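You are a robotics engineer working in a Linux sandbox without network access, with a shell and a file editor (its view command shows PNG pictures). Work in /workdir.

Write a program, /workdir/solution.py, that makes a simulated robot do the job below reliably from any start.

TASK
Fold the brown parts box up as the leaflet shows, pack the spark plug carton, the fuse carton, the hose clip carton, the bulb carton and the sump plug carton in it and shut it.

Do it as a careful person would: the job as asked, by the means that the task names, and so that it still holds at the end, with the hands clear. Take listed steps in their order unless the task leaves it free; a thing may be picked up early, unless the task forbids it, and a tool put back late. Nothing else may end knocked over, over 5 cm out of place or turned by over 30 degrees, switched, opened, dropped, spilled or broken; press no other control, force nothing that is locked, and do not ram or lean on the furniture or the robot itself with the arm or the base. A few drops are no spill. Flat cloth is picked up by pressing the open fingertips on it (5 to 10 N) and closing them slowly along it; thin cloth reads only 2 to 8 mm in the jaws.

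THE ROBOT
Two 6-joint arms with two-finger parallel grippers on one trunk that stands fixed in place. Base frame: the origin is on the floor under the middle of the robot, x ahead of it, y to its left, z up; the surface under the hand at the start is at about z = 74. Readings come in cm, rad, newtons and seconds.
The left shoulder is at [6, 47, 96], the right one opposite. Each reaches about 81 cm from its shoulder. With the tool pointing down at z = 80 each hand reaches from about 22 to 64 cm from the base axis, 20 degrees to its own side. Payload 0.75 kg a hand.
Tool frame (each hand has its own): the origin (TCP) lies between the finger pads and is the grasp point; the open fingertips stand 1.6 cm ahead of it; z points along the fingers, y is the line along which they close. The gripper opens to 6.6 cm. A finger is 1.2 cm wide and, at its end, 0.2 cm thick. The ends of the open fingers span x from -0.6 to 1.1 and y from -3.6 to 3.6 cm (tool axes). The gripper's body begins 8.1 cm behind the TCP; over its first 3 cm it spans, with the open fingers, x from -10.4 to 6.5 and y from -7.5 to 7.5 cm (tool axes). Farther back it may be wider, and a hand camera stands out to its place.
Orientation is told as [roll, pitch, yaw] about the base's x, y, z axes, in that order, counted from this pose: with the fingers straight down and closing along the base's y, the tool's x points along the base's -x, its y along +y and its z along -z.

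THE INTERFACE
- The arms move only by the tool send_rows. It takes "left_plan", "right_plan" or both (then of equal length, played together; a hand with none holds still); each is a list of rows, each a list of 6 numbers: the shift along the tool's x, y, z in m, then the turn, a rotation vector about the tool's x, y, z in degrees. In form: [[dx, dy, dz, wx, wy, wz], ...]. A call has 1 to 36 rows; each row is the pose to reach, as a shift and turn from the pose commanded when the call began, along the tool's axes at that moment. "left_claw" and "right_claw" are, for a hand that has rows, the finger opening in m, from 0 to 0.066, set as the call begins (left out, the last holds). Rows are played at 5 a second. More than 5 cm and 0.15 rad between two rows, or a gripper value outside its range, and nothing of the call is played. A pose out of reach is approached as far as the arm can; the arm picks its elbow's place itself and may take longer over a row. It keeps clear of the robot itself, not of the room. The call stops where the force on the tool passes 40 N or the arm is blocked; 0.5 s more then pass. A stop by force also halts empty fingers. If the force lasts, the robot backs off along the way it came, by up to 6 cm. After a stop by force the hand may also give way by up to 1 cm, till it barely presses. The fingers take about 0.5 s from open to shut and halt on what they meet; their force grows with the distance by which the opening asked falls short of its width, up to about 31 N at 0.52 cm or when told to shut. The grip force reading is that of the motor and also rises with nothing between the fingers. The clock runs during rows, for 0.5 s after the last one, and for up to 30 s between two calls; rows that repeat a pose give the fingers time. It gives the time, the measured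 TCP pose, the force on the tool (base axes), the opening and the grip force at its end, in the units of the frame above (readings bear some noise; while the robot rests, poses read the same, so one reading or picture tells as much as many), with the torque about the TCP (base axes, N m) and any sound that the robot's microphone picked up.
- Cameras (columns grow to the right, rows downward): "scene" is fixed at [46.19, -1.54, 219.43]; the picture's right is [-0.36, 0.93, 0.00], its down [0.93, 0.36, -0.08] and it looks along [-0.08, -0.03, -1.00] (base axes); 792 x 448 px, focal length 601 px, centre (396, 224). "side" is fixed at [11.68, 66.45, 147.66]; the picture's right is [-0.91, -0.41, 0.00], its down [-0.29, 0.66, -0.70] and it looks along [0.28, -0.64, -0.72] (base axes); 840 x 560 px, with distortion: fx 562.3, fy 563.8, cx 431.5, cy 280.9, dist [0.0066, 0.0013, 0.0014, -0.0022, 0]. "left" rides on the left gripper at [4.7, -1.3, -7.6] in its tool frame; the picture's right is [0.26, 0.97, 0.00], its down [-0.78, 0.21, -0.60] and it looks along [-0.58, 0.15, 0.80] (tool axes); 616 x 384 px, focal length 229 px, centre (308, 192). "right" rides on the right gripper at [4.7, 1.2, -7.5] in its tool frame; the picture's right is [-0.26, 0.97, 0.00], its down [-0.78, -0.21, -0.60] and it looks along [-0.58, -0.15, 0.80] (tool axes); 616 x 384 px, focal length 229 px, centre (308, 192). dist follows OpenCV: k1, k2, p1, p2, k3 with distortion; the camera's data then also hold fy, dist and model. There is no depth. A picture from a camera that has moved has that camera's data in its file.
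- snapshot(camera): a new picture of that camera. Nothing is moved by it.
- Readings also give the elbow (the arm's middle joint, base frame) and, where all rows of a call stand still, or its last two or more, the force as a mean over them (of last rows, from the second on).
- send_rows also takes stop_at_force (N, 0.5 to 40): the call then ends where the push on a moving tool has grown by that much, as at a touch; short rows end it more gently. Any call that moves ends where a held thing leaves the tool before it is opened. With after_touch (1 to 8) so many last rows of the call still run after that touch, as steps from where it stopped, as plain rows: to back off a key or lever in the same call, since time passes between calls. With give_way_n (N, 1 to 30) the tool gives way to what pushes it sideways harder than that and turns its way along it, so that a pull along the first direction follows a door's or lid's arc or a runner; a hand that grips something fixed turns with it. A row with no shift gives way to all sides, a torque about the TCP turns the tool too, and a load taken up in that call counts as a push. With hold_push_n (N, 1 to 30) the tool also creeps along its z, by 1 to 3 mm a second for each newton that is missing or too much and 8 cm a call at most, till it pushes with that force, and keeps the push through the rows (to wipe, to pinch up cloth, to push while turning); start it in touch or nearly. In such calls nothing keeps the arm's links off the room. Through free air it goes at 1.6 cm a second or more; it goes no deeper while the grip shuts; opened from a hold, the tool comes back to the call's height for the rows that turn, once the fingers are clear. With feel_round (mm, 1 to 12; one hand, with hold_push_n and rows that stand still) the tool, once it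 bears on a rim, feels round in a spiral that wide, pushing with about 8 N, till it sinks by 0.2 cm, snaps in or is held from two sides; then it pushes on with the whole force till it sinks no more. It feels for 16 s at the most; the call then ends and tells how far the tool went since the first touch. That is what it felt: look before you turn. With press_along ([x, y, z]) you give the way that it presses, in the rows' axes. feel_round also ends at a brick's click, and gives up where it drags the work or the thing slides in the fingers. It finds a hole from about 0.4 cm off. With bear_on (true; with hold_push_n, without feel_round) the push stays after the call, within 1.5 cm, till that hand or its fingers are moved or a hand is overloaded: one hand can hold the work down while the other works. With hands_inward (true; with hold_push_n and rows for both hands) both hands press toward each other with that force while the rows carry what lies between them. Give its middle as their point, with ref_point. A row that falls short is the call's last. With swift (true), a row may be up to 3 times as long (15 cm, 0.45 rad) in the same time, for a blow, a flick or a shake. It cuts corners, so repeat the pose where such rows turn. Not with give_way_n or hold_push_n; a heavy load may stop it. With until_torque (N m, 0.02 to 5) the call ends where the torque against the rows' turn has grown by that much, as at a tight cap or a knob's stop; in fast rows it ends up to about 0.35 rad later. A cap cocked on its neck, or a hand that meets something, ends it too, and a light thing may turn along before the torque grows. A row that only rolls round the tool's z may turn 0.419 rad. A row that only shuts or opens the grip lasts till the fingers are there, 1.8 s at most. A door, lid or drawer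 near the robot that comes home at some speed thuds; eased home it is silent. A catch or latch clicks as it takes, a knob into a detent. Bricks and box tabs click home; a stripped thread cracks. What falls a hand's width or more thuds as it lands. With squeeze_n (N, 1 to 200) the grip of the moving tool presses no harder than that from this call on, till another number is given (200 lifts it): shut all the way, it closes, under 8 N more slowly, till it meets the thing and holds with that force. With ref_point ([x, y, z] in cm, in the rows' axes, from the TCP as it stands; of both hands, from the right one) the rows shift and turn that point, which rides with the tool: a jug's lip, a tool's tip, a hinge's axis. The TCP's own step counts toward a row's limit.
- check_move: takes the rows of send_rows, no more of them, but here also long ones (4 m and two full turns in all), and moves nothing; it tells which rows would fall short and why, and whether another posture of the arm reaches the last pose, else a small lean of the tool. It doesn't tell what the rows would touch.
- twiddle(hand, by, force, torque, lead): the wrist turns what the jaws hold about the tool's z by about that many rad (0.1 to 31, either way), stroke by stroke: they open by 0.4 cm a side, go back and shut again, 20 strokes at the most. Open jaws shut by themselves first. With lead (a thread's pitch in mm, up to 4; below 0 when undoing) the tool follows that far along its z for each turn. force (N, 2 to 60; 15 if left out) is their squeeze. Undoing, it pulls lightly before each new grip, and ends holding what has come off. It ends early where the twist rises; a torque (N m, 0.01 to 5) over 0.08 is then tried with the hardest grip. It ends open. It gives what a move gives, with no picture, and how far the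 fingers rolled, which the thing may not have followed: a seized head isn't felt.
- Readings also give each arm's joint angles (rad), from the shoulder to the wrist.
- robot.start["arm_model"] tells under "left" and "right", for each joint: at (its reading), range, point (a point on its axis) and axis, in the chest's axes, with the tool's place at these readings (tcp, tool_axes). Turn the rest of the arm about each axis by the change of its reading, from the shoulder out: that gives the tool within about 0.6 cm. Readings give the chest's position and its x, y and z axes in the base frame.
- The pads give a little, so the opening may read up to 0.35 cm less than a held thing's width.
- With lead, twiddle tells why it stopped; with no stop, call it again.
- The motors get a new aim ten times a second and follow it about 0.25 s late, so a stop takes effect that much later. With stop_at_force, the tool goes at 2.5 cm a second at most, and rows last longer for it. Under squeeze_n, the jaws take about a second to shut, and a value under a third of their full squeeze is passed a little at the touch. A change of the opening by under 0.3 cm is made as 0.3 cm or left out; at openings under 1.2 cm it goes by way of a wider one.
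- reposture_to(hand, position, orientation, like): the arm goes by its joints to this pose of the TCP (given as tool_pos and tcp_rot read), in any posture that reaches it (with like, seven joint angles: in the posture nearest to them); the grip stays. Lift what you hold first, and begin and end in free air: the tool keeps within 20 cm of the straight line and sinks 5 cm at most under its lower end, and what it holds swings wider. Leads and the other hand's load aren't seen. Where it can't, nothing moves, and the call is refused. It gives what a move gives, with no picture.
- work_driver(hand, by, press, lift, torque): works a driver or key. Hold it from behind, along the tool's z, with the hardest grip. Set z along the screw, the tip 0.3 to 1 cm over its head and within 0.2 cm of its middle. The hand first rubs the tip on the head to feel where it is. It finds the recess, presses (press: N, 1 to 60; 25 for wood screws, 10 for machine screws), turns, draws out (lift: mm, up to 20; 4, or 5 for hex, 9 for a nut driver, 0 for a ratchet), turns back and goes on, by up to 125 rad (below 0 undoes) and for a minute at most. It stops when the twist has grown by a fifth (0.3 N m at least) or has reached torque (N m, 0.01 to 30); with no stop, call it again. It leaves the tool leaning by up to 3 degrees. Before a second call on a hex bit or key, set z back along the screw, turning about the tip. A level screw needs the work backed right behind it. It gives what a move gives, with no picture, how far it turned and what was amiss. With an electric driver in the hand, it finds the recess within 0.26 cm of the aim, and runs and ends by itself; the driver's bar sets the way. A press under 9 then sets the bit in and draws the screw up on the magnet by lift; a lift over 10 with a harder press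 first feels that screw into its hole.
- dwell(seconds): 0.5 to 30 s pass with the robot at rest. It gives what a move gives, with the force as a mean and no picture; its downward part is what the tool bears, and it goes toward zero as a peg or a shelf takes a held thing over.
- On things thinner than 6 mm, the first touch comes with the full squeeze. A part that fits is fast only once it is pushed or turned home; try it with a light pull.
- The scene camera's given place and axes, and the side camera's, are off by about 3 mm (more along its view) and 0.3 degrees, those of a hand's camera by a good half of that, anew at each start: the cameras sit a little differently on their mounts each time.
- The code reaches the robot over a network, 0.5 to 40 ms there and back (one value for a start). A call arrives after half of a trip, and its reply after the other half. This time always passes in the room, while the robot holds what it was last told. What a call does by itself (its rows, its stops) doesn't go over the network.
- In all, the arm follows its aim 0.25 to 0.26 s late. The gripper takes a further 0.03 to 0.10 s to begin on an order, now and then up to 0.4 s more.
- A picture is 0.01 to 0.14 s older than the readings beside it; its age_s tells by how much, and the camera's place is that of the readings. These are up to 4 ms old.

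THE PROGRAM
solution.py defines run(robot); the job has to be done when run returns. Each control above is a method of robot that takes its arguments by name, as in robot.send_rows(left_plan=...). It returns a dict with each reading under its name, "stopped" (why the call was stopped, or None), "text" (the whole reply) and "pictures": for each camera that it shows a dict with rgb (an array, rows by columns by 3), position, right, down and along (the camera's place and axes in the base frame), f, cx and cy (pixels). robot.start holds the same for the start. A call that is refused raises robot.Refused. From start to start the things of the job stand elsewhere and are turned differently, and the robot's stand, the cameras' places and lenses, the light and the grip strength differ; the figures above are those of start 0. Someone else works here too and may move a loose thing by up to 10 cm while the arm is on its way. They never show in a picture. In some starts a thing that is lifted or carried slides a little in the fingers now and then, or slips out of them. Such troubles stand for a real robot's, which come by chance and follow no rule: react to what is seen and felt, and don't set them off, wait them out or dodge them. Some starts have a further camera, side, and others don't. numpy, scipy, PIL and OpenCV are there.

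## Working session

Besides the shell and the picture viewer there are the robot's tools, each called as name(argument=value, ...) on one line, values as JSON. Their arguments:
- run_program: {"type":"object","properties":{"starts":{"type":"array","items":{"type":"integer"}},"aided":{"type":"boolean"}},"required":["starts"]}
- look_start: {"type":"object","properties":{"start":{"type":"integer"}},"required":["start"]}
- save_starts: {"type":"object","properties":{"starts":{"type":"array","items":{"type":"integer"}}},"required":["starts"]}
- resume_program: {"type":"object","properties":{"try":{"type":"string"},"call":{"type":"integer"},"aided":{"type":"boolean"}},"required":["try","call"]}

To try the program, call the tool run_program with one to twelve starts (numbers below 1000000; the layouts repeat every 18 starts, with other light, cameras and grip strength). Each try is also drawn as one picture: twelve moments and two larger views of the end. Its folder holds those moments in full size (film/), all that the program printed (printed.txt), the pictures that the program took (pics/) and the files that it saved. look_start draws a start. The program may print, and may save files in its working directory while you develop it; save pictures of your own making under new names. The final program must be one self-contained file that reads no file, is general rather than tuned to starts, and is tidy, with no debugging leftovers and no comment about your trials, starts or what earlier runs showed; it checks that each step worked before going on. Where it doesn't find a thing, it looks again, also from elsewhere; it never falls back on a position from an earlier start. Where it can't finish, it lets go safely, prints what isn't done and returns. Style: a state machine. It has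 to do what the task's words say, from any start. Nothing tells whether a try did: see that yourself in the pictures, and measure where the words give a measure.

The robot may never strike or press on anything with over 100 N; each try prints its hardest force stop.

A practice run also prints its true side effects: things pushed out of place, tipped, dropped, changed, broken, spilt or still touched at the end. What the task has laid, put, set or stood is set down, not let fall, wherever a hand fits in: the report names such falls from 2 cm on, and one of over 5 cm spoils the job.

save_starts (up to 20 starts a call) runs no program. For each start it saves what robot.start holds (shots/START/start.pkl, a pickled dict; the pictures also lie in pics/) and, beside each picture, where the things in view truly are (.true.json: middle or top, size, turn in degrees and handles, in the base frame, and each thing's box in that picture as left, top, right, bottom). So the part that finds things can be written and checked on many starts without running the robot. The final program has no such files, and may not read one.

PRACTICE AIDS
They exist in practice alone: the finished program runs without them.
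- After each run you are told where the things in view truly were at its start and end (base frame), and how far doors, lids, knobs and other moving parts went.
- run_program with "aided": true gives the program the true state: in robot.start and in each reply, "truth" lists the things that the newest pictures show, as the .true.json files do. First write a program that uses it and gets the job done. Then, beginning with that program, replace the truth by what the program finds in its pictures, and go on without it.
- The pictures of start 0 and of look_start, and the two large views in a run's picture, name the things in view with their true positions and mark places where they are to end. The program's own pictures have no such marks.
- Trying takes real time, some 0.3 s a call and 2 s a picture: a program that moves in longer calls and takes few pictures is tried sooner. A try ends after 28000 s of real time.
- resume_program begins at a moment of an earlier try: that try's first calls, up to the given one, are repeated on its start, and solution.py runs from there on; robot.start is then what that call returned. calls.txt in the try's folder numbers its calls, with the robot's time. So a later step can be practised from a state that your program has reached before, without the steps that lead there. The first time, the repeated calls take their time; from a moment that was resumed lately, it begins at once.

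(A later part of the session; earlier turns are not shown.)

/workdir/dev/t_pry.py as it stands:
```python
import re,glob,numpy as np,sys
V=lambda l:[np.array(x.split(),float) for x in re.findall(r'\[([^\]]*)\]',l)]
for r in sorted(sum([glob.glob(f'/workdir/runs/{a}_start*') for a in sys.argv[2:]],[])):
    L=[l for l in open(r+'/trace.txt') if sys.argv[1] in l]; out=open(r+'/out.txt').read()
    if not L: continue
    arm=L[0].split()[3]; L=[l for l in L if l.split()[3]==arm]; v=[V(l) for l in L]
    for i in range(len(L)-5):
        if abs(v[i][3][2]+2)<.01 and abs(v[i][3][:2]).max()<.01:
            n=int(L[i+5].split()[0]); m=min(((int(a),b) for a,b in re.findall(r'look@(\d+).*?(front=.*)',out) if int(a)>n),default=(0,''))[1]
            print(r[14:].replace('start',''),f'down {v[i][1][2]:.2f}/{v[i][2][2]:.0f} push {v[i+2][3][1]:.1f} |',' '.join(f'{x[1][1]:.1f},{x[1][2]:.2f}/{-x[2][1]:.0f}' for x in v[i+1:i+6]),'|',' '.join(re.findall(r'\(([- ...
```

run_program(starts=[19,22,31,35,23,24,29,30,32,33,34,36], aided=true)

```text
start 19: the program ran to its end; ended at 1168 s after 750 calls; force stops 0; side effects: none; picture: runs/072_start19/film.png
truly, at the start (base frame, cm): brown parts box middle [36.6, 5.7, 74.1], turned 161.0 degrees; spark plug carton middle [25.6, 29.8, 75.1], turned -7.0 degrees; brown parts box inside top [36.6, 5.5, 74.3], turned 161.0 degrees; fuse carton middle [59.8, 26.0, 75.0], turned 2.0 degrees; hose clip carton middle [41.5, 34.2, 75.2], turned -71.0 degrees; bulb carton middle [38.1, -35.9, 75.1], turned 110.0 degrees; sump plug carton middle [46.0, -34.4, 75.1], turned -59.0 degrees; brown parts box inner wall middle [41.9, 20.8, 74.1], turned to -0.0 degrees (shut 90.0, open 0.0); brown parts box wall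 top middle [41.0, 18.0, 74.1], turned to -0.0 degrees (shut 90.0, open 0.0); brown parts box front wall middle [40.0, 15.2, 74.1], turned to -0.0 degrees (shut 90.0, open 0.0); brown parts box back wall middle [33.3, -3.8, 74.1], turned to -0.0 degrees (shut 90.0, open 0.0); brown parts box lid middle [30.1, -12.8, 74.1], turned to -0.0 degrees (shut 90.0, open 0.0); brown parts box right front ear middle [27.9, 19.4, 74.1], turned to -0.0 degrees (shut 90.0, open 0.0); brown parts box left front ear middle [52.0, 10.9, 74.1], turned to -0.0 degrees (shut 90.0, open 0.0); brown parts box left back ear middle [45.4, -8.0, 74.1], turned to 0.0 degrees (shut 90.0, open 0.0); brown parts box left lid wing middle [41.0, -17.0, 74.1], turned to 0.0 degrees (shut 90.0, open 0.0)
truly, at the end (base frame, cm): brown parts box middle [36.6, 2.5, 74.1], turned 180.0 degrees; spark plug carton middle [40.6, 5.0, 75.4], turned 180.0 degrees; brown parts box inside top [36.6, 2.3, 74.3], turned 180.0 degrees; fuse carton middle [31.3, 5.1, 75.3], turned -1.0 degrees; hose clip carton middle [41.3, 0.5, 75.5], turned -90.0 degrees; bulb carton middle [36.5, -0.2, 75.4], turned 90.0 degrees; sump plug carton middle [31.4, -0.4, 75.4], turned 89.0 degrees; amber lens middle [37.8, 76.2, 75.9], turned -90.0 degrees; clear lens middle [37.8, 85.9, 75.9], turned -90.0 degrees; chrome bezel middle [48.8, 84.6, 76.0], turned -90.0 degrees; red lens middle [37.8, 95.6, 75.9], turned -90.0 degrees
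truly, parts that move: brown parts box inner wall turns from 90 (shut) to 0 (open) degrees: -0 at the start, -3.1 to 110 on the way, 85.9 at the end; brown parts box wall top turns from 90 (shut) to 0 (open) degrees: -0 at the start, -1.2 to 98.7 on the way, 93.3 at the end; brown parts box front wall turns from 90 (shut) to 0 (open) degrees: -0 at the start, -0 to 90.5 on the way, 89.5 at the end; brown parts box back wall turns from 90 (shut) to 0 (open) degrees: -0 at the start, -0.5 to 90.6 on the way, 88.2 at the end; brown parts box lid turns from 90 (shut) to 0 (open) degrees: -0 at the start, -0.1 to 94.5 on the way, 94.5 at the end; brown parts box right front ear turns from 90 (shut) to 0 (open) degrees: -0 at the start, -59.9 to 150.5 on the way, 89.6 at the end; brown parts box left front ear turns from 90 (shut) to 0 (open) degrees: -0 at the start, -71.4 to 150.6 on the way, 89.6 at the end; brown parts box left back ear turns from 90 (shut) to 0 (open) degrees: 0 at the start, -71.4 to 157.8 on the way, 93.2 at the end

start 22: the program ran to its end; ended at 1033 s after 649 calls; force stops 0; side effects: none; picture: runs/072_start22/film.png
truly, at the start (base frame, cm): brown parts box middle [35.8, 2.8, 74.1], turned 173.0 degrees; spark plug carton middle [38.2, 27.9, 75.1], turned 137.0 degrees; brown parts box inside top [35.8, 2.7, 74.3], turned 173.0 degrees; fuse carton middle [26.9, 43.8, 75.0], turned -16.0 degrees; hose clip carton middle [61.6, 23.2, 75.2], turned -3.0 degrees; bulb carton middle [24.4, -45.3, 75.1], turned -106.0 degrees; sump plug carton middle [42.6, -40.3, 75.1], turned -117.0 degrees; brown parts box lid middle [33.3, -16.6, 74.1], turned to 0.0 degrees (shut 90.0, open 0.0); brown parts box left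 lid wing middle [44.8, -18.5, 74.1], turned to 0.0 degrees (shut 90.0, open 0.0); brown parts box back wall middle [34.5, -7.2, 74.1], turned to -0.0 degrees (shut 90.0, open 0.0); brown parts box left back ear middle [47.2, -8.7, 74.1], turned to 0.0 degrees (shut 90.0, open 0.0); brown parts box lid flap middle [32.1, -25.7, 74.1], turned to 0.0 degrees (shut 90.0, open 0.0); brown parts box inner wall middle [37.9, 18.7, 74.1], turned to -0.0 degrees (shut 90.0, open 0.0); brown parts box wall top middle [37.5, 15.8, 74.1], turned to -0.0 degrees (shut 90.0, open 0.0); brown parts box front wall middle [37.1, 12.8, 74.1], turned to -0.0 degrees (shut 90.0, open 0.0); brown parts box right lid wing middle [21.6, -15.4, 74.1], turned to 0.0 degrees (shut 90.0, open 0.0)
truly, at the end (base frame, cm): brown parts box middle [36.1, 2.2, 74.1], turned -179.0 degrees; spark plug carton middle [39.5, 5.1, 75.4], turned -180.0 degrees; brown parts box inside top [36.1, 2.0, 74.3], turned -179.0 degrees; fuse carton middle [31.0, 4.7, 75.3], turned 0.0 degrees; bulb carton middle [36.1, -0.3, 75.4], turned -90.0 degrees; sump plug carton middle [30.9, -0.5, 75.4], turned -90.0 degrees; amber lens middle [37.8, 76.2, 75.9], turned -90.0 degrees; clear lens middle [37.8, 85.9, 75.9], turned -90.0 degrees; chrome bezel middle [48.8, 84.6, 76.0], turned -90.0 degrees; red lens middle [37.8, 95.6, 75.9], turned -90.0 degrees
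truly, parts that move: brown parts box lid turns from 90 (shut) to 0 (open) degrees: 0 at the start, -0.3 to 94.3 on the way, 93.4 at the end; brown parts box left lid wing turns from 90 (shut) to 0 (open) degrees: 0 at the start, 0 to 158.7 on the way, 94.2 at the end; brown parts box back wall turns from 90 (shut) to 0 (open) degrees: -0 at the start, -3 to 90.5 on the way, 87.8 at the end; brown parts box left back ear turns from 90 (shut) to 0 (open) degrees: 0 at the start, -41.4 to 154.8 on the way, 91.3 at the end; brown parts box lid flap turns from 90 (shut) to 0 (open) degrees: 0 at the start, 0 to 128.9 on the way, 86.4 at the end; brown parts box inner wall turns from 90 (shut) to 0 (open) degrees: -0 at the start, -0 to 138.9 on the way, 90 at the end; brown parts box wall top turns from 90 (shut) to 0 (open) degrees: -0 at the start, -0.3 to 91.5 on the way, 89.3 at the end; brown parts box front wall turns from 90 (shut) to 0 (open) degrees: -0 at the start, -0 to 90.5 on the way, 89.5 at the end

start 31: the program ran to its end; ended at 1244 s after 813 calls; force stops 0; side effects: none; picture: runs/072_start31/film.png
truly, at the start (base frame, cm): brown parts box middle [41.0, -6.7, 74.1], turned 158.0 degrees; spark plug carton middle [63.8, 8.3, 75.1], turned -98.0 degrees; brown parts box inside top [41.0, -6.9, 74.3], turned 158.0 degrees; fuse carton middle [45.0, 23.2, 75.0], turned 165.0 degrees; hose clip carton middle [21.8, 28.9, 75.2], turned -90.0 degrees; bulb carton middle [42.5, -44.6, 75.1], turned 72.0 degrees; sump plug carton middle [25.9, -45.2, 75.1], turned -138.0 degrees; brown parts box right front ear middle [32.9, 7.3, 74.1], turned to -0.0 degrees (shut 90.0, open 0.0); brown parts box lid middle [33.7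, -24.9, 74.1], turned to -0.0 degrees (shut 90.0, open 0.0); brown parts box left lid wing middle [44.5, -29.6, 74.1], turned to 0.0 degrees (shut 90.0, open 0.0); brown parts box lid flap middle [30.4, -33.4, 74.1], turned to 0.0 degrees (shut 90.0, open 0.0); brown parts box back wall middle [37.3, -16.1, 74.1], turned to -0.0 degrees (shut 90.0, open 0.0); brown parts box left back ear middle [49.2, -20.8, 74.1], turned to 0.0 degrees (shut 90.0, open 0.0); brown parts box wall top middle [45.9, 5.4, 74.1], turned to -0.0 degrees (shut 90.0, open 0.0); brown parts box right side middle [29.1, -2.0, 74.1], turned to 0.0 degrees (shut 90.0, open 0.0); brown parts box front wall middle [44.8, 2.6, 74.1], turned to -0.0 degrees (shut 90.0, open 0.0)
truly, at the end (base frame, cm): brown parts box middle [35.9, 2.4, 74.1], turned -178.0 degrees; spark plug carton middle [39.9, 5.5, 75.4], turned 2.0 degrees; brown parts box inside top [35.9, 2.2, 74.3], turned -178.0 degrees; fuse carton middle [30.9, 4.9, 75.3], turned -177.0 degrees; hose clip carton middle [40.6, 0.5, 75.5], turned -88.0 degrees; bulb carton middle [36.1, -0.2, 75.4], turned 93.0 degrees; sump plug carton middle [31.1, -0.3, 75.4], turned -87.0 degrees; amber lens middle [37.8, 66.2, 75.9], turned -90.0 degrees; clear lens middle [37.8, 75.9, 75.9], turned -90.0 degrees; red lens middle [37.8, 85.6, 75.9], turned -90.0 degrees; chrome bezel middle [48.8, 74.6, 76.0], turned -90.0 degrees; bezel rest middle [48.8, 74.6, 74.8], turned -90.0 degrees
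truly, parts that move: brown parts box right front ear turns from 90 (shut) to 0 (open) degrees: -0 at the start, -0 to 90.1 on the way, 89.6 at the end; brown parts box lid turns from 90 (shut) to 0 (open) degrees: -0 at the start, -0 to 94.9 on the way, 94.4 at the end; brown parts box left lid wing turns from 90 (shut) to 0 (open) degrees: 0 at the start, 0 to 93.8 on the way, 93.7 at the end; brown parts box lid flap turns from 90 (shut) to 0 (open) degrees: 0 at the start, 0 to 103.2 on the way, 85.4 at the end; brown parts box back wall turns from 90 (shut) to 0 (open) degrees: -0 at the start, -0 to 90.6 on the way, 87.8 at the end; brown parts box left back ear turns from 90 (shut) to 0 (open) degrees: 0 at the start, 0 to 93.7 on the way, 93.7 at the end; brown parts box wall top turns from 90 (shut) to 0 (open) degrees: -0 at the start, -0 to 91.9 on the way, 91.7 at the end; brown parts box right side turns from 90 (shut) to 0 (open) degrees: 0 at the start, 0 to 89.8 on the way, 89.8 at the end

start 35: the program ran to its end; ended at 1108 s after 738 calls; force stops 0; side effects: none; picture: runs/072_start35/film.png
truly, at the start (base frame, cm): brown parts box middle [40.2, -10.6, 74.1], turned -15.0 degrees; spark plug carton middle [26.4, 24.5, 75.1], turned -52.0 degrees; brown parts box inside top [40.2, -10.5, 74.3], turned -15.0 degrees; fuse carton middle [37.0, 37.9, 75.0], turned -91.0 degrees; hose clip carton middle [50.4, 33.4, 75.2], turned 43.0 degrees; bulb carton middle [24.9, -32.1, 75.1], turned 50.0 degrees; sump plug carton middle [47.7, -42.2, 75.1], turned 120.0 degrees; brown parts box front wall middle [37.5, -20.3, 74.1], turned to -0.0 degrees (shut 90.0, open 0.0); brown parts box left lid wing middle [34.2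, 11.7, 74.1], turned to 0.0 degrees (shut 90.0, open 0.0); brown parts box wall top middle [36.7, -23.2, 74.1], turned to -0.0 degrees (shut 90.0, open 0.0); brown parts box inner wall middle [35.9, -26.0, 74.1], turned to -0.0 degrees (shut 90.0, open 0.0); brown parts box left back ear middle [30.5, 2.4, 74.1], turned to 0.0 degrees (shut 90.0, open 0.0); brown parts box left front ear middle [25.2, -16.8, 74.1], turned to -0.0 degrees (shut 90.0, open 0.0); brown parts box lid middle [45.4, 8.3, 74.1], turned to 0.0 degrees (shut 90.0, open 0.0); brown parts box right front ear middle [49.9, -23.7, 74.1], turned to -0.0 degrees (shut 90.0, open 0.0); brown parts box left side middle [27.8, -7.2, 74.1], turned to 0.0 degrees (shut 90.0, open 0.0)
truly, at the end (base frame, cm): brown parts box middle [35.5, -3.2, 74.1], turned -3.0 degrees; spark plug carton middle [39.0, -5.7, 75.4], turned 177.0 degrees; brown parts box inside top [35.5, -3.1, 74.3], turned -3.0 degrees; fuse carton middle [30.5, -5.6, 75.3], turned -3.0 degrees; hose clip carton middle [40.4, -0.5, 75.5], turned -92.0 degrees; bulb carton middle [35.8, -0.5, 75.4], turned -93.0 degrees; sump plug carton middle [30.8, 0.0, 75.4], turned -93.0 degrees; amber lens middle [37.8, 66.2, 75.9], turned -90.0 degrees; clear lens middle [37.8, 75.9, 75.9], turned -90.0 degrees; red lens middle [37.8, 85.6, 75.9], turned -90.0 degrees; chrome bezel middle [48.8, 74.6, 76.0], turned -90.0 degrees; bezel rest middle [48.8, 74.6, 74.8], turned -90.0 degrees
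truly, parts that move: brown parts box front wall turns from 90 (shut) to 0 (open) degrees: -0 at the start, -0 to 90.5 on the way, 89.5 at the end; brown parts box left lid wing turns from 90 (shut) to 0 (open) degrees: 0 at the start, 0 to 157.8 on the way, 93.4 at the end; brown parts box wall top turns from 90 (shut) to 0 (open) degrees: -0 at the start, -0.2 to 98.5 on the way, 93.5 at the end; brown parts box inner wall turns from 90 (shut) to 0 (open) degrees: -0 at the start, -1.6 to 108.6 on the way, 85.7 at the end; brown parts box left back ear turns from 90 (shut) to 0 (open) degrees: 0 at the start, -60.4 to 165.2 on the way, 97.9 at the end; brown parts box left front ear turns from 90 (shut) to 0 (open) degrees: -0 at the start, -58.8 to 150.8 on the way, 89.6 at the end; brown parts box lid turns from 90 (shut) to 0 (open) degrees: 0 at the start, -0.1 to 94.7 on the way, 94.7 at the end; brown parts box right front ear turns from 90 (shut) to 0 (open) degrees: -0 at the start, -70.2 to 150.1 on the way, 89.6 at the end

start 23: the program ran to its end; ended at 1024 s after 642 calls; force stops 0; side effects: none; picture: runs/072_start23/film.png
truly, at the start (base frame, cm): brown parts box middle [39.3, 6.6, 74.1], turned -175.0 degrees; spark plug carton middle [40.0, 37.6, 75.1], turned 147.0 degrees; brown parts box inside top [39.3, 6.5, 74.3], turned -175.0 degrees; fuse carton middle [55.1, 26.3, 75.0], turned 48.0 degrees; hose clip carton middle [64.6, 38.0, 75.2], turned 20.0 degrees; bulb carton middle [40.2, -46.6, 75.1], turned 89.0 degrees; sump plug carton middle [41.6, -30.3, 75.1], turned 137.0 degrees; brown parts box inner wall middle [37.8, 22.6, 74.1], turned to -0.0 degrees (shut 90.0, open 0.0); brown parts box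 wall top middle [38.0, 19.6, 74.1], turned to -0.0 degrees (shut 90.0, open 0.0); brown parts box front wall middle [38.3, 16.7, 74.1], turned to -0.0 degrees (shut 90.0, open 0.0); brown parts box left front ear middle [51.1, 17.8, 74.1], turned to -0.0 degrees (shut 90.0, open 0.0); brown parts box right front ear middle [25.6, 15.4, 74.1], turned to -0.0 degrees (shut 90.0, open 0.0); brown parts box left side middle [52.0, 7.8, 74.1], turned to 0.0 degrees (shut 90.0, open 0.0); brown parts box right back ear middle [27.5, -4.5, 74.1], turned to 0.0 degrees (shut 90.0, open 0.0); brown parts box right lid wing middle [29.5, -14.3, 74.1], turned to 0.0 degrees (shut 90.0, open 0.0); brown parts box back wall middle [40.2, -3.4, 74.1], turned to -0.0 degrees (shut 90.0, open 0.0)
truly, at the end (base frame, cm): brown parts box middle [36.0, 2.0, 74.1], turned -179.0 degrees; spark plug carton middle [40.0, 4.7, 75.4], turned -180.0 degrees; brown parts box inside top [36.0, 1.8, 74.3], turned -179.0 degrees; fuse carton middle [31.2, 4.5, 75.3], turned 0.0 degrees; hose clip carton middle [41.0, -0.3, 75.5], turned -89.0 degrees; bulb carton middle [36.2, -0.3, 75.4], turned -89.0 degrees; sump plug carton middle [31.1, -0.7, 75.4], turned -89.0 degrees
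truly, parts that move: brown parts box inner wall turns from 90 (shut) to 0 (open) degrees: -0 at the start, -0.1 to 139.3 on the way, 88.1 at the end; brown parts box wall top turns from 90 (shut) to 0 (open) degrees: -0 at the start, -0.4 to 94.9 on the way, 91.1 at the end; brown parts box front wall turns from 90 (shut) to 0 (open) degrees: -0 at the start, -0 to 90.6 on the way, 89.5 at the end; brown parts box left front ear turns from 90 (shut) to 0 (open) degrees: -0 at the start, -39.4 to 151 on the way, 89.6 at the end; brown parts box right front ear turns from 90 (shut) to 0 (open) degrees: -0 at the start, -59.2 to 90.1 on the way, 89.6 at the end; brown parts box left side turns from 90 (shut) to 0 (open) degrees: 0 at the start, 0 to 149.6 on the way, 89.9 at the end; brown parts box right back ear turns from 90 (shut) to 0 (open) degrees: 0 at the start, -60.3 to 167.2 on the way, 99 at the end; brown parts box right lid wing turns from 90 (shut) to 0 (open) degrees: 0 at the start, 0 to 154.4 on the way, 91.6 at the end

start 24: the program ran to its end; ended at 1121 s after 713 calls; force stops 0; side effects: none; picture: runs/072_start24/film.png
truly, at the start (base frame, cm): brown parts box middle [39.1, -0.9, 74.1], turned 173.0 degrees; spark plug carton middle [25.5, 30.7, 75.1], turned 137.0 degrees; brown parts box inside top [39.1, -1.1, 74.3], turned 173.0 degrees; fuse carton middle [38.6, 34.5, 75.0], turned -114.0 degrees; hose clip carton middle [53.6, 25.1, 75.2], turned -91.0 degrees; bulb carton middle [57.8, -42.9, 75.1], turned 179.0 degrees; sump plug carton middle [23.9, -59.7, 75.1], turned 19.0 degrees; brown parts box back wall middle [37.8, -10.9, 74.1], turned to -0.0 degrees (shut 90.0, open 0.0); brown parts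 box lid middle [36.6, -20.4, 74.1], turned to -0.0 degrees (shut 90.0, open 0.0); brown parts box left lid wing middle [48.2, -22.2, 74.1], turned to 0.0 degrees (shut 90.0, open 0.0); brown parts box left back ear middle [50.5, -12.5, 74.1], turned to 0.0 degrees (shut 90.0, open 0.0); brown parts box right lid wing middle [25.0, -19.2, 74.1], turned to 0.0 degrees (shut 90.0, open 0.0); brown parts box right back ear middle [25.1, -9.2, 74.1], turned to 0.0 degrees (shut 90.0, open 0.0); brown parts box lid flap middle [35.5, -29.4, 74.1], turned to 0.0 degrees (shut 90.0, open 0.0); brown parts box right front ear middle [27.7, 10.6, 74.1], turned to -0.0 degrees (shut 90.0, open 0.0); brown parts box left side middle [51.8, -2.5, 74.1], turned to 0.0 degrees (shut 90.0, open 0.0)
truly, at the end (base frame, cm): brown parts box middle [35.7, 2.5, 74.1], turned -179.0 degrees; spark plug carton middle [39.5, 5.4, 75.4], turned -180.0 degrees; brown parts box inside top [35.7, 2.3, 74.3], turned -179.0 degrees; hose clip carton middle [40.8, 0.5, 75.5], turned -86.0 degrees; bulb carton middle [35.9, 0.2, 75.4], turned -88.0 degrees; sump plug carton middle [30.8, -0.2, 75.4], turned -89.0 degrees; amber lens middle [37.8, 66.2, 75.9], turned -90.0 degrees; red lens middle [37.8, 85.6, 75.9], turned -90.0 degrees; chrome bezel middle [48.8, 74.6, 76.0], turned -90.0 degrees; bezel rest middle [48.8, 74.6, 74.8], turned -90.0 degrees
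truly, parts that move: brown parts box back wall turns from 90 (shut) to 0 (open) degrees: -0 at the start, -1.9 to 90.6 on the way, 87.9 at the end; brown parts box lid turns from 90 (shut) to 0 (open) degrees: -0 at the start, -0.2 to 94.4 on the way, 94.3 at the end; brown parts box left lid wing turns from 90 (shut) to 0 (open) degrees: 0 at the start, 0 to 164.2 on the way, 97.5 at the end; brown parts box left back ear turns from 90 (shut) to 0 (open) degrees: 0 at the start, -69.6 to 157.2 on the way, 92.8 at the end; brown parts box right lid wing turns from 90 (shut) to 0 (open) degrees: 0 at the start, 0 to 155.6 on the way, 92.3 at the end; brown parts box right back ear turns from 90 (shut) to 0 (open) degrees: 0 at the start, -61.7 to 163.2 on the way, 96.5 at the end; brown parts box lid flap turns from 90 (shut) to 0 (open) degrees: 0 at the start, 0 to 130.7 on the way, 85.5 at the end; brown parts box right front ear turns from 90 (shut) to 0 (open) degrees: -0 at the start, -58.9 to 151.3 on the way, 89.6 at the end

start 29: the program ran to its end; ended at 1176 s after 752 calls; force stops 0; side effects: none; picture: runs/072_start29/film.png
truly, at the start (base frame, cm): brown parts box middle [45.1, 1.1, 74.1], turned 159.0 degrees; spark plug carton middle [42.7, 37.9, 75.1], turned -79.0 degrees; brown parts box inside top [45.1, 0.9, 74.3], turned 159.0 degrees; fuse carton middle [59.9, 24.8, 75.0], turned -13.0 degrees; hose clip carton middle [41.3, 27.8, 75.2], turned 66.0 degrees; bulb carton middle [30.1, -39.8, 75.1], turned -54.0 degrees; sump plug carton middle [51.5, -33.4, 75.1], turned -175.0 degrees; brown parts box right front ear middle [36.7, 15.0, 74.1], turned to -0.0 degrees (shut 90.0, open 0.0); brown parts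 box wall top middle [49.8, 13.3, 74.1], turned to -0.0 degrees (shut 90.0, open 0.0); brown parts box front wall middle [48.7, 10.5, 74.1], turned to -0.0 degrees (shut 90.0, open 0.0); brown parts box right side middle [33.2, 5.6, 74.1], turned to 0.0 degrees (shut 90.0, open 0.0); brown parts box inner wall middle [50.8, 16.0, 74.1], turned to -0.0 degrees (shut 90.0, open 0.0); brown parts box right lid wing middle [27.1, -13.4, 74.1], turned to 0.0 degrees (shut 90.0, open 0.0); brown parts box lid middle [38.2, -17.3, 74.1], turned to 0.0 degrees (shut 90.0, open 0.0); brown parts box right back ear middle [29.6, -3.8, 74.1], turned to 0.0 degrees (shut 90.0, open 0.0); brown parts box back wall middle [41.6, -8.3, 74.1], turned to -0.0 degrees (shut 90.0, open 0.0)
truly, at the end (base frame, cm): brown parts box middle [36.6, 2.0, 74.1], turned -178.0 degrees; spark plug carton middle [40.2, 5.1, 75.4], turned 3.0 degrees; brown parts box inside top [36.6, 1.9, 74.3], turned -178.0 degrees; fuse carton middle [31.6, 4.5, 75.3], turned 2.0 degrees; hose clip carton middle [41.2, 0.6, 75.5], turned 93.0 degrees; sump plug carton middle [31.7, -1.0, 75.4], turned -88.0 degrees; amber lens middle [32.8, 71.2, 75.9], turned -90.0 degrees; clear lens middle [32.8, 80.9, 75.9], turned -90.0 degrees; chrome bezel middle [43.8, 79.6, 76.0], turned -90.0 degrees; red lens middle [32.8, 90.6, 75.9], turned -90.0 degrees; bezel rest middle [43.8, 79.6, 74.8], turned -90.0 degrees
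truly, parts that move: brown parts box right front ear turns from 90 (shut) to 0 (open) degrees: -0 at the start, -54.6 to 151 on the way, 89.6 at the end; brown parts box wall top turns from 90 (shut) to 0 (open) degrees: -0 at the start, -0.2 to 95 on the way, 92 at the end; brown parts box front wall turns from 90 (shut) to 0 (open) degrees: -0 at the start, -0 to 90.6 on the way, 89.5 at the end; brown parts box right side turns from 90 (shut) to 0 (open) degrees: 0 at the start, 0 to 153.7 on the way, 90 at the end; brown parts box inner wall turns from 90 (shut) to 0 (open) degrees: -0 at the start, -1.6 to 132.7 on the way, 87.2 at the end; brown parts box right lid wing turns from 90 (shut) to 0 (open) degrees: 0 at the start, 0 to 154.1 on the way, 91.4 at the end; brown parts box lid turns from 90 (shut) to 0 (open) degrees: 0 at the start, -0.2 to 93.6 on the way, 93.6 at the end; brown parts box right back ear turns from 90 (shut) to 0 (open) degrees: 0 at the start, -54.6 to 167.8 on the way, 99.4 at the end

start 30: the program ran to its end; ended at 1138 s after 718 calls; force stops 0; side effects: none; picture: runs/072_start30/film.png
truly, at the start (base frame, cm): brown parts box middle [39.5, 0.4, 74.1], turned -160.0 degrees; spark plug carton middle [38.8, 42.1, 75.1], turned 33.0 degrees; brown parts box inside top [39.5, 0.2, 74.3], turned -160.0 degrees; fuse carton middle [44.3, 29.7, 75.0], turned -91.0 degrees; hose clip carton middle [59.1, 25.3, 75.2], turned -107.0 degrees; bulb carton middle [37.6, -34.4, 75.1], turned 115.0 degrees; sump plug carton middle [37.9, -42.5, 75.1], turned -158.0 degrees; brown parts box inner wall middle [33.9, 15.4, 74.1], turned to -0.0 degrees (shut 90.0, open 0.0); brown parts box wall top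 middle [34.9, 12.6, 74.1], turned to -0.0 degrees (shut 90.0, open 0.0); brown parts box right side middle [27.4, -4.1, 74.1], turned to 0.0 degrees (shut 90.0, open 0.0); brown parts box right back ear middle [30.9, -13.5, 74.1], turned to 0.0 degrees (shut 90.0, open 0.0); brown parts box front wall middle [35.9, 9.8, 74.1], turned to -0.0 degrees (shut 90.0, open 0.0); brown parts box left front ear middle [48.0, 14.2, 74.1], turned to -0.0 degrees (shut 90.0, open 0.0); brown parts box right front ear middle [24.0, 5.3, 74.1], turned to -0.0 degrees (shut 90.0, open 0.0); brown parts box back wall middle [43.0, -9.1, 74.1], turned to -0.0 degrees (shut 90.0, open 0.0); brown parts box right lid wing middle [35.4, -22.4, 74.1], turned to 0.0 degrees (shut 90.0, open 0.0)
truly, at the end (base frame, cm): brown parts box middle [35.6, 2.3, 74.1], turned -179.0 degrees; spark plug carton middle [39.6, 5.1, 75.4], turned 2.0 degrees; brown parts box inside top [35.6, 2.1, 74.3], turned -179.0 degrees; fuse carton middle [30.8, 4.7, 75.3], turned 1.0 degrees; hose clip carton middle [40.5, 0.3, 75.5], turned -89.0 degrees; bulb carton middle [35.7, 0.0, 75.4], turned -89.0 degrees; sump plug carton middle [30.6, -0.4, 75.4], turned -89.0 degrees; amber lens middle [37.8, 76.2, 75.9], turned -90.0 degrees; clear lens middle [37.8, 85.9, 75.9], turned -90.0 degrees; chrome bezel middle [48.8, 84.6, 76.0], turned -90.0 degrees
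truly, parts that move: brown parts box inner wall turns from 90 (shut) to 0 (open) degrees: -0 at the start, -1.3 to 140.4 on the way, 87.9 at the end; brown parts box wall top turns from 90 (shut) to 0 (open) degrees: -0 at the start, -1.6 to 94.2 on the way, 91.3 at the end; brown parts box right side turns from 90 (shut) to 0 (open) degrees: 0 at the start, 0 to 155 on the way, 90.4 at the end; brown parts box right back ear turns from 90 (shut) to 0 (open) degrees: 0 at the start, -59.2 to 169.2 on the way, 100.3 at the end; brown parts box front wall turns from 90 (shut) to 0 (open) degrees: -0 at the start, -0 to 90.6 on the way, 89.5 at the end; brown parts box left front ear turns from 90 (shut) to 0 (open) degrees: -0 at the start, -71.2 to 149.5 on the way, 89.6 at the end; brown parts box right front ear turns from 90 (shut) to 0 (open) degrees: -0 at the start, -59.2 to 150.5 on the way, 89.6 at the end; brown parts box back wall turns from 90 (shut) to 0 (open) degrees: -0 at the start, -1.8 to 90.6 on the way, 90.1 at the end

start 32: the program ran to its end; ended at 1139 s after 719 calls; force stops 0; side effects: none; picture: runs/072_start32/film.png
truly, at the start (base frame, cm): brown parts box middle [35.1, -3.8, 74.1], turned 145.0 degrees; spark plug carton middle [29.3, 34.5, 75.1], turned -163.0 degrees; brown parts box inside top [35.0, -4.0, 74.3], turned 145.0 degrees; fuse carton middle [32.2, 22.2, 75.0], turned 117.0 degrees; hose clip carton middle [56.1, 22.1, 75.2], turned 164.0 degrees; bulb carton middle [35.2, -42.4, 75.1], turned 135.0 degrees; sump plug carton middle [56.4, -46.1, 75.1], turned 38.0 degrees; brown parts box right front ear middle [30.4, 11.7, 74.1], turned to -0.0 degrees (shut 90.0, open 0.0); brown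 parts box back wall middle [29.3, -12.1, 74.1], turned to -0.0 degrees (shut 90.0, open 0.0); brown parts box front wall middle [40.9, 4.4, 74.1], turned to -0.0 degrees (shut 90.0, open 0.0); brown parts box wall top middle [42.6, 6.9, 74.1], turned to -0.0 degrees (shut 90.0, open 0.0); brown parts box inner wall middle [44.3, 9.3, 74.1], turned to -0.0 degrees (shut 90.0, open 0.0); brown parts box right side middle [24.6, 3.5, 74.1], turned to 0.0 degrees (shut 90.0, open 0.0); brown parts box left back ear middle [39.8, -19.4, 74.1], turned to 0.0 degrees (shut 90.0, open 0.0); brown parts box lid middle [23.8, -19.9, 74.1], turned to -0.0 degrees (shut 90.0, open 0.0); brown parts box left side middle [45.6, -11.2, 74.1], turned to 0.0 degrees (shut 90.0, open 0.0)
truly, at the end (base frame, cm): brown parts box middle [35.3, 2.2, 74.1], turned -179.0 degrees; spark plug carton middle [38.9, 4.8, 75.4], turned -180.0 degrees; brown parts box inside top [35.3, 2.0, 74.3], turned -179.0 degrees; fuse carton middle [30.3, 4.9, 75.3], turned -179.0 degrees; hose clip carton middle [40.1, -0.3, 75.5], turned 91.0 degrees; bulb carton middle [35.4, -0.3, 75.4], turned -89.0 degrees; sump plug carton middle [30.2, -0.7, 75.4], turned 90.0 degrees; amber lens middle [37.8, 66.2, 75.9], turned -90.0 degrees; clear lens middle [37.8, 75.9, 75.9], turned -90.0 degrees; red lens middle [37.8, 85.6, 75.9], turned -90.0 degrees; chrome bezel middle [48.8, 74.6, 76.0], turned -90.0 degrees; bezel rest middle [48.8, 74.6, 74.8], turned -90.0 degrees
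truly, parts that move: brown parts box right front ear turns from 90 (shut) to 0 (open) degrees: -0 at the start, -57.7 to 151.4 on the way, 89.6 at the end; brown parts box back wall turns from 90 (shut) to 0 (open) degrees: -0 at the start, -2.2 to 90.5 on the way, 89.3 at the end; brown parts box front wall turns from 90 (shut) to 0 (open) degrees: -0 at the start, -0 to 90.6 on the way, 89.5 at the end; brown parts box wall top turns from 90 (shut) to 0 (open) degrees: -0 at the start, -0.1 to 94.3 on the way, 91.5 at the end; brown parts box inner wall turns from 90 (shut) to 0 (open) degrees: -0 at the start, -0 to 140.1 on the way, 87.8 at the end; brown parts box right side turns from 90 (shut) to 0 (open) degrees: 0 at the start, 0 to 155.4 on the way, 90.3 at the end; brown parts box left back ear turns from 90 (shut) to 0 (open) degrees: 0 at the start, -69.2 to 155.4 on the way, 91.7 at the end; brown parts box lid turns from 90 (shut) to 0 (open) degrees: -0 at the start, -0.2 to 94.4 on the way, 93.9 at the end

start 33: the program ran to its end; ended at 618 s after 373 calls; force stops 1, the hardest at 40 N; side effects: kit box is still touched; kit box inner is still touched; picture: runs/072_start33/film.png
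truly, at the start (base frame, cm): brown parts box middle [44.2, 5.6, 74.1], turned 171.0 degrees; spark plug carton middle [38.7, 34.1, 75.1], turned -120.0 degrees; brown parts box inside top [44.2, 5.4, 74.3], turned 171.0 degrees; fuse carton middle [25.4, 27.9, 75.0], turned 162.0 degrees; hose clip carton middle [45.3, 48.1, 75.2], turned 133.0 degrees; bulb carton middle [25.6, -28.0, 75.1], turned 14.0 degrees; sump plug carton middle [58.5, -28.8, 75.1], turned 2.0 degrees; brown parts box right back ear middle [30.0, -2.3, 74.1], turned to 0.0 degrees (shut 90.0, open 0.0); brown parts box back wall middle [42.6, -4.3, 74.1], turned to -0.0 degrees (shut 90.0, open 0.0); brown parts box right lid wing middle [29.5, -12.2, 74.1], turned to 0.0 degrees (shut 90.0, open 0.0); brown parts box lid middle [41.1, -13.8, 74.1], turned to 0.0 degrees (shut 90.0, open 0.0); brown parts box right side middle [31.6, 7.6, 74.1], turned to 0.0 degrees (shut 90.0, open 0.0); brown parts box inner wall middle [46.8, 21.4, 74.1], turned to -0.0 degrees (shut 90.0, open 0.0); brown parts box wall top middle [46.3, 18.5, 74.1], turned to -0.0 degrees (shut 90.0, open 0.0); brown parts box lid flap middle [39.7, -22.8, 74.1], turned to 0.0 degrees (shut 90.0, open 0.0); brown parts box front wall middle [45.8, 15.6, 74.1], turned to -0.0 degrees (shut 90.0, open 0.0)
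truly, at the end (base frame, cm): brown parts box middle [13.8, -71.4, 103.7], turned 180.0 degrees; spark plug carton middle [39.2, 40.0, 75.1], turned -180.0 degrees; brown parts box inside top [13.8, -71.5, 103.9], turned 180.0 degrees; fuse carton middle [27.3, 42.0, 75.0], turned -12.0 degrees; hose clip carton middle [45.3, 48.1, 75.2], turned 133.0 degrees; bulb carton middle [27.3, -44.1, 75.1], turned -169.0 degrees; sump plug carton middle [58.5, -28.8, 75.1], turned 2.0 degrees; brown parts box left front ear middle [21.0, -63.9, 103.2], turned to 89.9 degrees (shut 90.0, open 0.0); brown parts box inner wall middle [13.8, -64.0, 103.6], turned to 121.3 degrees (shut 90.0, open 0.0); brown parts box front wall middle [13.8, -63.6, 103.0], turned to 90.5 degrees (shut 90.0, open 0.0); brown parts box wall top middle [13.8, -62.7, 105.7], turned to 58.1 degrees (shut 90.0, open 0.0); brown parts box left side middle [23.9, -70.3, 106.1], turned to 89.6 degrees (shut 90.0, open 0.0); brown parts box right front ear middle [6.6, -63.8, 103.2], turned to 89.9 degrees (shut 90.0, open 0.0); brown parts box left back ear middle [25.7, -78.8, 110.0], turned to -37.8 degrees (shut 90.0, open 0.0); brown parts box back wall middle [13.8, -80.6, 107.8], turned to -1.3 degrees (shut 90.0, open 0.0); brown parts box right side middle [3.6, -70.3, 106.1], turned to 89.9 degrees (shut 90.0, open 0.0)
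truly, parts that move: brown parts box right back ear turns from 90 (shut) to 0 (open) degrees: 0 at the start, -53 to 0.1 on the way, -26.7 at the end; brown parts box back wall turns from 90 (shut) to 0 (open) degrees: -0 at the start, -2.8 to 5.4 on the way, -1.3 at the end; brown parts box right lid wing turns from 90 (shut) to 0 (open) degrees: 0 at the start, 0 to 0.2 on the way, 0.2 at the end; brown parts box lid turns from 90 (shut) to 0 (open) degrees: 0 at the start, -0.2 to 1 on the way, 0.1 at the end; brown parts box right side turns from 90 (shut) to 0 (open) degrees: 0 at the start, 0 to 153.2 on the way, 89.9 at the end; brown parts box inner wall turns from 90 (shut) to 0 (open) degrees: -0 at the start, -0.2 to 121.3 on the way, 121.3 at the end; brown parts box wall top turns from 90 (shut) to 0 (open) degrees: -0 at the start, -0.1 to 98.6 on the way, 58.1 at the end; brown parts box lid flap turns from 90 (shut) to 0 (open) degrees: 0 at the start, 0 to 0.2 on the way, 0.2 at the end

start 34: the program ran to its end; ended at 1090 s after 690 calls; force stops 0; side effects: none; picture: runs/072_start34/film.png
truly, at the start (base frame, cm): brown parts box middle [41.2, 6.2, 74.1], turned 162.0 degrees; spark plug carton middle [36.1, 35.3, 75.1], turned -131.0 degrees; brown parts box inside top [41.1, 6.1, 74.3], turned 162.0 degrees; fuse carton middle [25.1, 29.9, 75.0], turned -62.0 degrees; hose clip carton middle [49.1, 33.7, 75.2], turned -102.0 degrees; bulb carton middle [29.6, -40.0, 75.1], turned 147.0 degrees; sump plug carton middle [46.3, -32.6, 75.1], turned 28.0 degrees; brown parts box right front ear middle [32.1, 19.7, 74.1], turned to -0.0 degrees (shut 90.0, open 0.0); brown parts box wall top middle [45.2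, 18.7, 74.1], turned to -0.0 degrees (shut 90.0, open 0.0); brown parts box front wall middle [44.3, 15.8, 74.1], turned to -0.0 degrees (shut 90.0, open 0.0); brown parts box inner wall middle [46.1, 21.5, 74.1], turned to -0.0 degrees (shut 90.0, open 0.0); brown parts box right side middle [29.0, 10.2, 74.1], turned to 0.0 degrees (shut 90.0, open 0.0); brown parts box lid middle [35.2, -12.4, 74.1], turned to 0.0 degrees (shut 90.0, open 0.0); brown parts box back wall middle [38.1, -3.4, 74.1], turned to -0.0 degrees (shut 90.0, open 0.0); brown parts box right lid wing middle [23.9, -9.2, 74.1], turned to 0.0 degrees (shut 90.0, open 0.0); brown parts box right back ear middle [25.9, 0.6, 74.1], turned to 0.0 degrees (shut 90.0, open 0.0)
truly, at the end (base frame, cm): brown parts box middle [36.0, 2.7, 74.1], turned -179.0 degrees; spark plug carton middle [39.7, 5.6, 75.4], turned -178.0 degrees; brown parts box inside top [36.0, 2.6, 74.3], turned -179.0 degrees; fuse carton middle [31.1, 5.5, 75.3], turned 1.0 degrees; hose clip carton middle [40.8, 0.6, 75.5], turned -88.0 degrees; bulb carton middle [36.1, 0.2, 75.4], turned -88.0 degrees; sump plug carton middle [31.0, 0.3, 75.4], turned 91.0 degrees; amber lens middle [37.8, 76.2, 75.9], turned -90.0 degrees; clear lens middle [37.8, 85.9, 75.9], turned -90.0 degrees; chrome bezel middle [48.8, 84.6, 76.0], turned -90.0 degrees; red lens middle [37.8, 95.6, 75.9], turned -90.0 degrees
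truly, parts that move: brown parts box right front ear turns from 90 (shut) to 0 (open) degrees: -0 at the start, -45.6 to 150.8 on the way, 89.6 at the end; brown parts box wall top turns from 90 (shut) to 0 (open) degrees: -0 at the start, -0.2 to 94.2 on the way, 91.1 at the end; brown parts box front wall turns from 90 (shut) to 0 (open) degrees: -0 at the start, -0 to 90.5 on the way, 89.5 at the end; brown parts box inner wall turns from 90 (shut) to 0 (open) degrees: -0 at the start, -0.3 to 133.5 on the way, 88.1 at the end; brown parts box right side turns from 90 (shut) to 0 (open) degrees: 0 at the start, 0 to 151.1 on the way, 90 at the end; brown parts box lid turns from 90 (shut) to 0 (open) degrees: 0 at the start, -0.2 to 93.6 on the way, 93.6 at the end; brown parts box back wall turns from 90 (shut) to 0 (open) degrees: -0 at the start, -2.6 to 90.5 on the way, 89.3 at the end; brown parts box right lid wing turns from 90 (shut) to 0 (open) degrees: 0 at the start, 0 to 154.1 on the way, 91.4 at the end

start 36: the program ran to its end; ended at 1135 s after 732 calls; force stops 0; side effects: none; picture: runs/072_start36/film.png
truly, at the start (base frame, cm): brown parts box middle [35.1, 8.7, 74.1], turned -168.0 degrees; spark plug carton middle [30.4, 39.1, 75.1], turned -17.0 degrees; brown parts box inside top [35.2, 8.5, 74.3], turned -168.0 degrees; fuse carton middle [55.8, 24.0, 75.0], turned 50.0 degrees; hose clip carton middle [42.0, 37.2, 75.2], turned 148.0 degrees; bulb carton middle [53.6, -29.9, 75.1], turned -71.0 degrees; sump plug carton middle [38.5, -46.0, 75.1], turned -159.0 degrees; brown parts box left front ear middle [45.6, 21.1, 74.1], turned to -0.0 degrees (shut 90.0, open 0.0); brown parts box inner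 wall middle [31.8, 24.3, 74.1], turned to -0.0 degrees (shut 90.0, open 0.0); brown parts box wall top middle [32.4, 21.5, 74.1], turned to -0.0 degrees (shut 90.0, open 0.0); brown parts box front wall middle [33.0, 18.5, 74.1], turned to -0.0 degrees (shut 90.0, open 0.0); brown parts box left side middle [47.7, 11.3, 74.1], turned to 0.0 degrees (shut 90.0, open 0.0); brown parts box right back ear middle [24.7, -3.8, 74.1], turned to 0.0 degrees (shut 90.0, open 0.0); brown parts box right lid wing middle [27.8, -13.3, 74.1], turned to 0.0 degrees (shut 90.0, open 0.0); brown parts box back wall middle [37.2, -1.2, 74.1], turned to -0.0 degrees (shut 90.0, open 0.0); brown parts box right side middle [22.6, 6.0, 74.1], turned to 0.0 degrees (shut 90.0, open 0.0)
truly, at the end (base frame, cm): brown parts box middle [36.0, 2.3, 74.1], turned -180.0 degrees; spark plug carton middle [39.8, 5.0, 75.4], turned 0.0 degrees; brown parts box inside top [36.0, 2.1, 74.3], turned -180.0 degrees; fuse carton middle [31.1, 5.0, 75.3], turned 0.0 degrees; hose clip carton middle [40.7, 0.0, 75.5], turned 90.0 degrees; bulb carton middle [36.0, -0.3, 75.4], turned -89.0 degrees; sump plug carton middle [30.9, -0.3, 75.4], turned -90.0 degrees; amber lens middle [37.8, 76.2, 75.9], turned -90.0 degrees; chrome bezel middle [48.8, 84.6, 76.0], turned -90.0 degrees; bezel rest middle [48.8, 84.6, 74.8], turned -90.0 degrees
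truly, parts that move: brown parts box left front ear turns from 90 (shut) to 0 (open) degrees: -0 at the start, -71.1 to 149.5 on the way, 89.6 at the end; brown parts box inner wall turns from 90 (shut) to 0 (open) degrees: -0 at the start, -0.3 to 110.2 on the way, 85.9 at the end; brown parts box wall top turns from 90 (shut) to 0 (open) degrees: -0 at the start, -0.2 to 97.7 on the way, 93.3 at the end; brown parts box front wall turns from 90 (shut) to 0 (open) degrees: -0 at the start, -0 to 90.5 on the way, 89.5 at the end; brown parts box left side turns from 90 (shut) to 0 (open) degrees: 0 at the start, 0 to 158.7 on the way, 89.8 at the end; brown parts box right back ear turns from 90 (shut) to 0 (open) degrees: 0 at the start, -55.2 to 169.4 on the way, 100.4 at the end; brown parts box right lid wing turns from 90 (shut) to 0 (open) degrees: 0 at the start, 0 to 155.7 on the way, 92.4 at the end; brown parts box back wall turns from 90 (shut) to 0 (open) degrees: -0 at the start, -3.1 to 90.6 on the way, 89.6 at the end
```

```bash
cd /workdir/runs; for d in 072_*; do echo "== $d pries: $(awk '/start_panel/{if(n!="")printf "%s ",c; n=1; c=0} /ground/{c++} END{print c}' $d/out.txt) clamp: $(grep -c clamp_front $d/trace.txt) first: $(grep 'clamp_front' $d/trace.txt | head -1 | sed 's/.*||//')"; grep -h "Could not\|Not done\|force on\|blocked\|Error" $d/out.txt | cut -c1-170; done; cd ../dev; python t_pry.py raise_front/start_panel 072
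```

```text
== 072_start19 pries: 1 1 3 1 1 1 clamp: 9 first:  [0.2  0.07] 0 90.5 98.4 46.2 90.0 90.0 foot -3.74 1.10
== 072_start22 pries: 1 1 1 1 1 1 clamp: 5 first:  [0.33 0.66] -0 90.3 9.5 138.9 89.8 89.8 foot -4.59 1.70
== 072_start23 pries: 1 1 1 1 1 1 clamp: 5 first:  [-0.05  0.16] 0 90.2 8.2 139.2 89.7 89.7 foot -4.53 1.76
== 072_start24 pries: 1 1 1 1 1 1 clamp: 5 first:  [0.21 0.74] -1 90.1 8.0 139.4 89.7 89.7 foot -4.54 1.76
Could not pack the cartons: stopped in row 4 (left hand): the held thing left the tool; the commanded pose is now the measured one
== 072_start29 pries: 1 1 2 1 1 1 clamp: 7 first:  [-0.36  0.35] 0 89.0 15.2 131.1 89.5 89.6 foot -4.40 1.86
Could not pack the cartons: stopped in row 4 (left hand): the held thing left the tool; the commanded pose is now the measured one
== 072_start30 pries: 2 1 2 1 1 1 clamp: 5 first:  [0.37 0.06] 0 90.4 8.0 140.4 89.9 89.9 foot -4.61 1.70
== 072_start31 pries: 1 1 3 1 1 1 clamp: 5 first:  [-0.43 10.3 ] -22 ? ? ? ? ?
Could not pack the cartons: stopped in row 3 (left hand): the held thing left the tool; the commanded pose is now the measured one
== 072_start32 pries: 2 1 1 1 1 1 clamp: 5 first:  [0.5  0.51] -0 90.3 9.4 139.6 89.8 89.9 foot -4.64 1.67
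== 072_start33 pries: 2 1 1 clamp: 7 first:  [ 0.58 -0.06] -0 90.4 98.0 50.5 89.9 89.9 foot -4.04 0.92
   !! call 347 stopped: stopped in row 3 (right hand): the force on the tool passed its limit at 40 N (the readings are from after the stop); the commanded pose is now th
Could not roll the front wall over the ears: stopped in row 3 (right hand): the force on the tool passed its limit at 40 N (the readings are from after the stop); the com
Could not roll the front wall over the ears: the box is not to be seen
Could not roll the front wall over the ears: the box is not to be seen
Not done: roll the front wall over the ears; turn the back ears in; fold the lid's wings and flap; raise the back wall; pack the cartons; shut the lid
== 072_start34 pries: 1 1 1 1 1 1 clamp: 5 first:  [-0.05  0.05] 1 89.2 17.6 130.6 89.6 89.6 foot -4.51 1.74
== 072_start35 pries: 1 1 2 1 1 1 clamp: 25 first:  [ 0.03 -0.33] -0 90.5 98.3 48.4 90.0 90.0 foot -3.90 1.00
== 072_start36 pries: 1 1 1 1 1 1 clamp: 9 first:  [-0.27  0.44] -0 89.8 96.6 52.4 89.6 89.6 foot -4.08 0.95
072_19 down 0.43/16 push 6.0 | -0.4,0.33/9 0.1,0.33/13 0.1,0.03/11 0.2,0.20/9 1.7,0.17/-0 | 1.1 -1.1
072_19 down 0.39/14 push 7.0 | 0.2,0.34/9 0.1,0.36/13 0.2,0.30/12 2.6,0.61/1 2.0,0.44/0 | 0.5 -0.5
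072_19 down 0.42/18 push 8.5 | 0.1,0.30/8 0.1,0.34/19 0.1,-0.08/16 1.6,0.80/8 2.6,0.40/-0 | 0.0 16.1 -1.3
072_22 down 0.58/17 push 6.0 | -0.1,0.27/8 0.3,0.30/11 0.3,0.15/8 0.4,0.13/7 1.0,0.19/4 | 9.9 0.3
072_23 down 0.26/12 push 6.0 | -0.8,0.35/15 0.2,0.39/11 0.2,0.02/8 0.2,0.19/8 0.5,0.32/6 | 5.3 -0.1
072_24 down 0.34/13 push 6.0 | -0.2,0.35/9 0.2,0.39/11 0.2,0.14/10 0.3,0.15/8 1.0,0.45/4 | 9.4 0.2
072_29 down 0.21/10 push 6.0 | -0.7,0.33/14 0.2,0.34/13 0.3,0.06/9 0.2,0.09/8 1.8,0.18/1 | 1.7 -1.6
072_29 down 0.21/15 push 7.0 | -0.7,0.31/15 0.2,0.35/13 0.5,0.17/10 0.6,0.16/8 0.9,0.00/4 | 7.1 0.2
072_30 down 0.20/11 push 6.0 | -0.9,0.26/14 0.1,0.35/12 0.1,0.13/10 0.1,0.21/8 0.1,0.28/7 | 4.3 -1.3
072_30 down 0.20/12 push 7.0 | -0.7,0.31/16 0.3,0.39/14 0.3,0.02/11 0.5,0.14/9 1.2,0.25/3 | 11.5 0.5
072_31 down 0.22/14 push 6.0 | -0.6,0.28/13 0.0,0.25/12 0.2,0.05/9 0.2,0.03/7 1.5,-0.03/-0 | -0.0 -0.0
072_31 down 0.16/11 push 7.0 | -0.7,0.32/16 0.3,0.39/14 0.3,0.14/10 0.4,0.17/10 2.1,0.24/1 | -0.0 -0.0
072_31 down 0.15/7 push 8.5 | 0.2,0.37/5 0.3,0.34/14 0.5,0.21/14 1.4,0.54/5 1.8,0.25/3 | -0.0 -0.0
072_32 down 0.14/4 push 6.0 | -0.2,0.26/9 0.2,0.33/11 0.2,0.27/8 0.2,0.23/8 0.7,0.21/4 | 8.3 0.1
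072_33 down 0.47/14 push 6.0 | -0.5,0.31/12 0.1,0.27/14 0.2,0.23/10 0.3,0.27/7 0.9,0.42/4 | 4.1 -0.2
072_34 down 0.21/11 push 6.0 | -0.7,0.31/14 0.1,0.30/12 0.1,-0.06/9 0.2,0.07/8 0.4,0.24/6 | 3.8 -0.3
072_35 down 0.26/11 push 6.0 | -0.6,0.27/14 0.1,0.27/14 0.1,0.03/10 0.2,0.15/9 1.8,0.31/0 | 0.4 -1.6
072_35 down 0.26/15 push 7.0 | -0.8,0.28/15 -0.1,0.31/14 0.4,0.06/10 0.6,0.21/7 0.7,0.19/5 | 3.7 7.7 -0.2
072_36 down 0.31/10 push 6.0 | -0.7,0.27/13 0.1,0.28/11 0.1,0.12/9 0.2,0.26/9 0.5,0.38/5 | 3.9 -0.3
```

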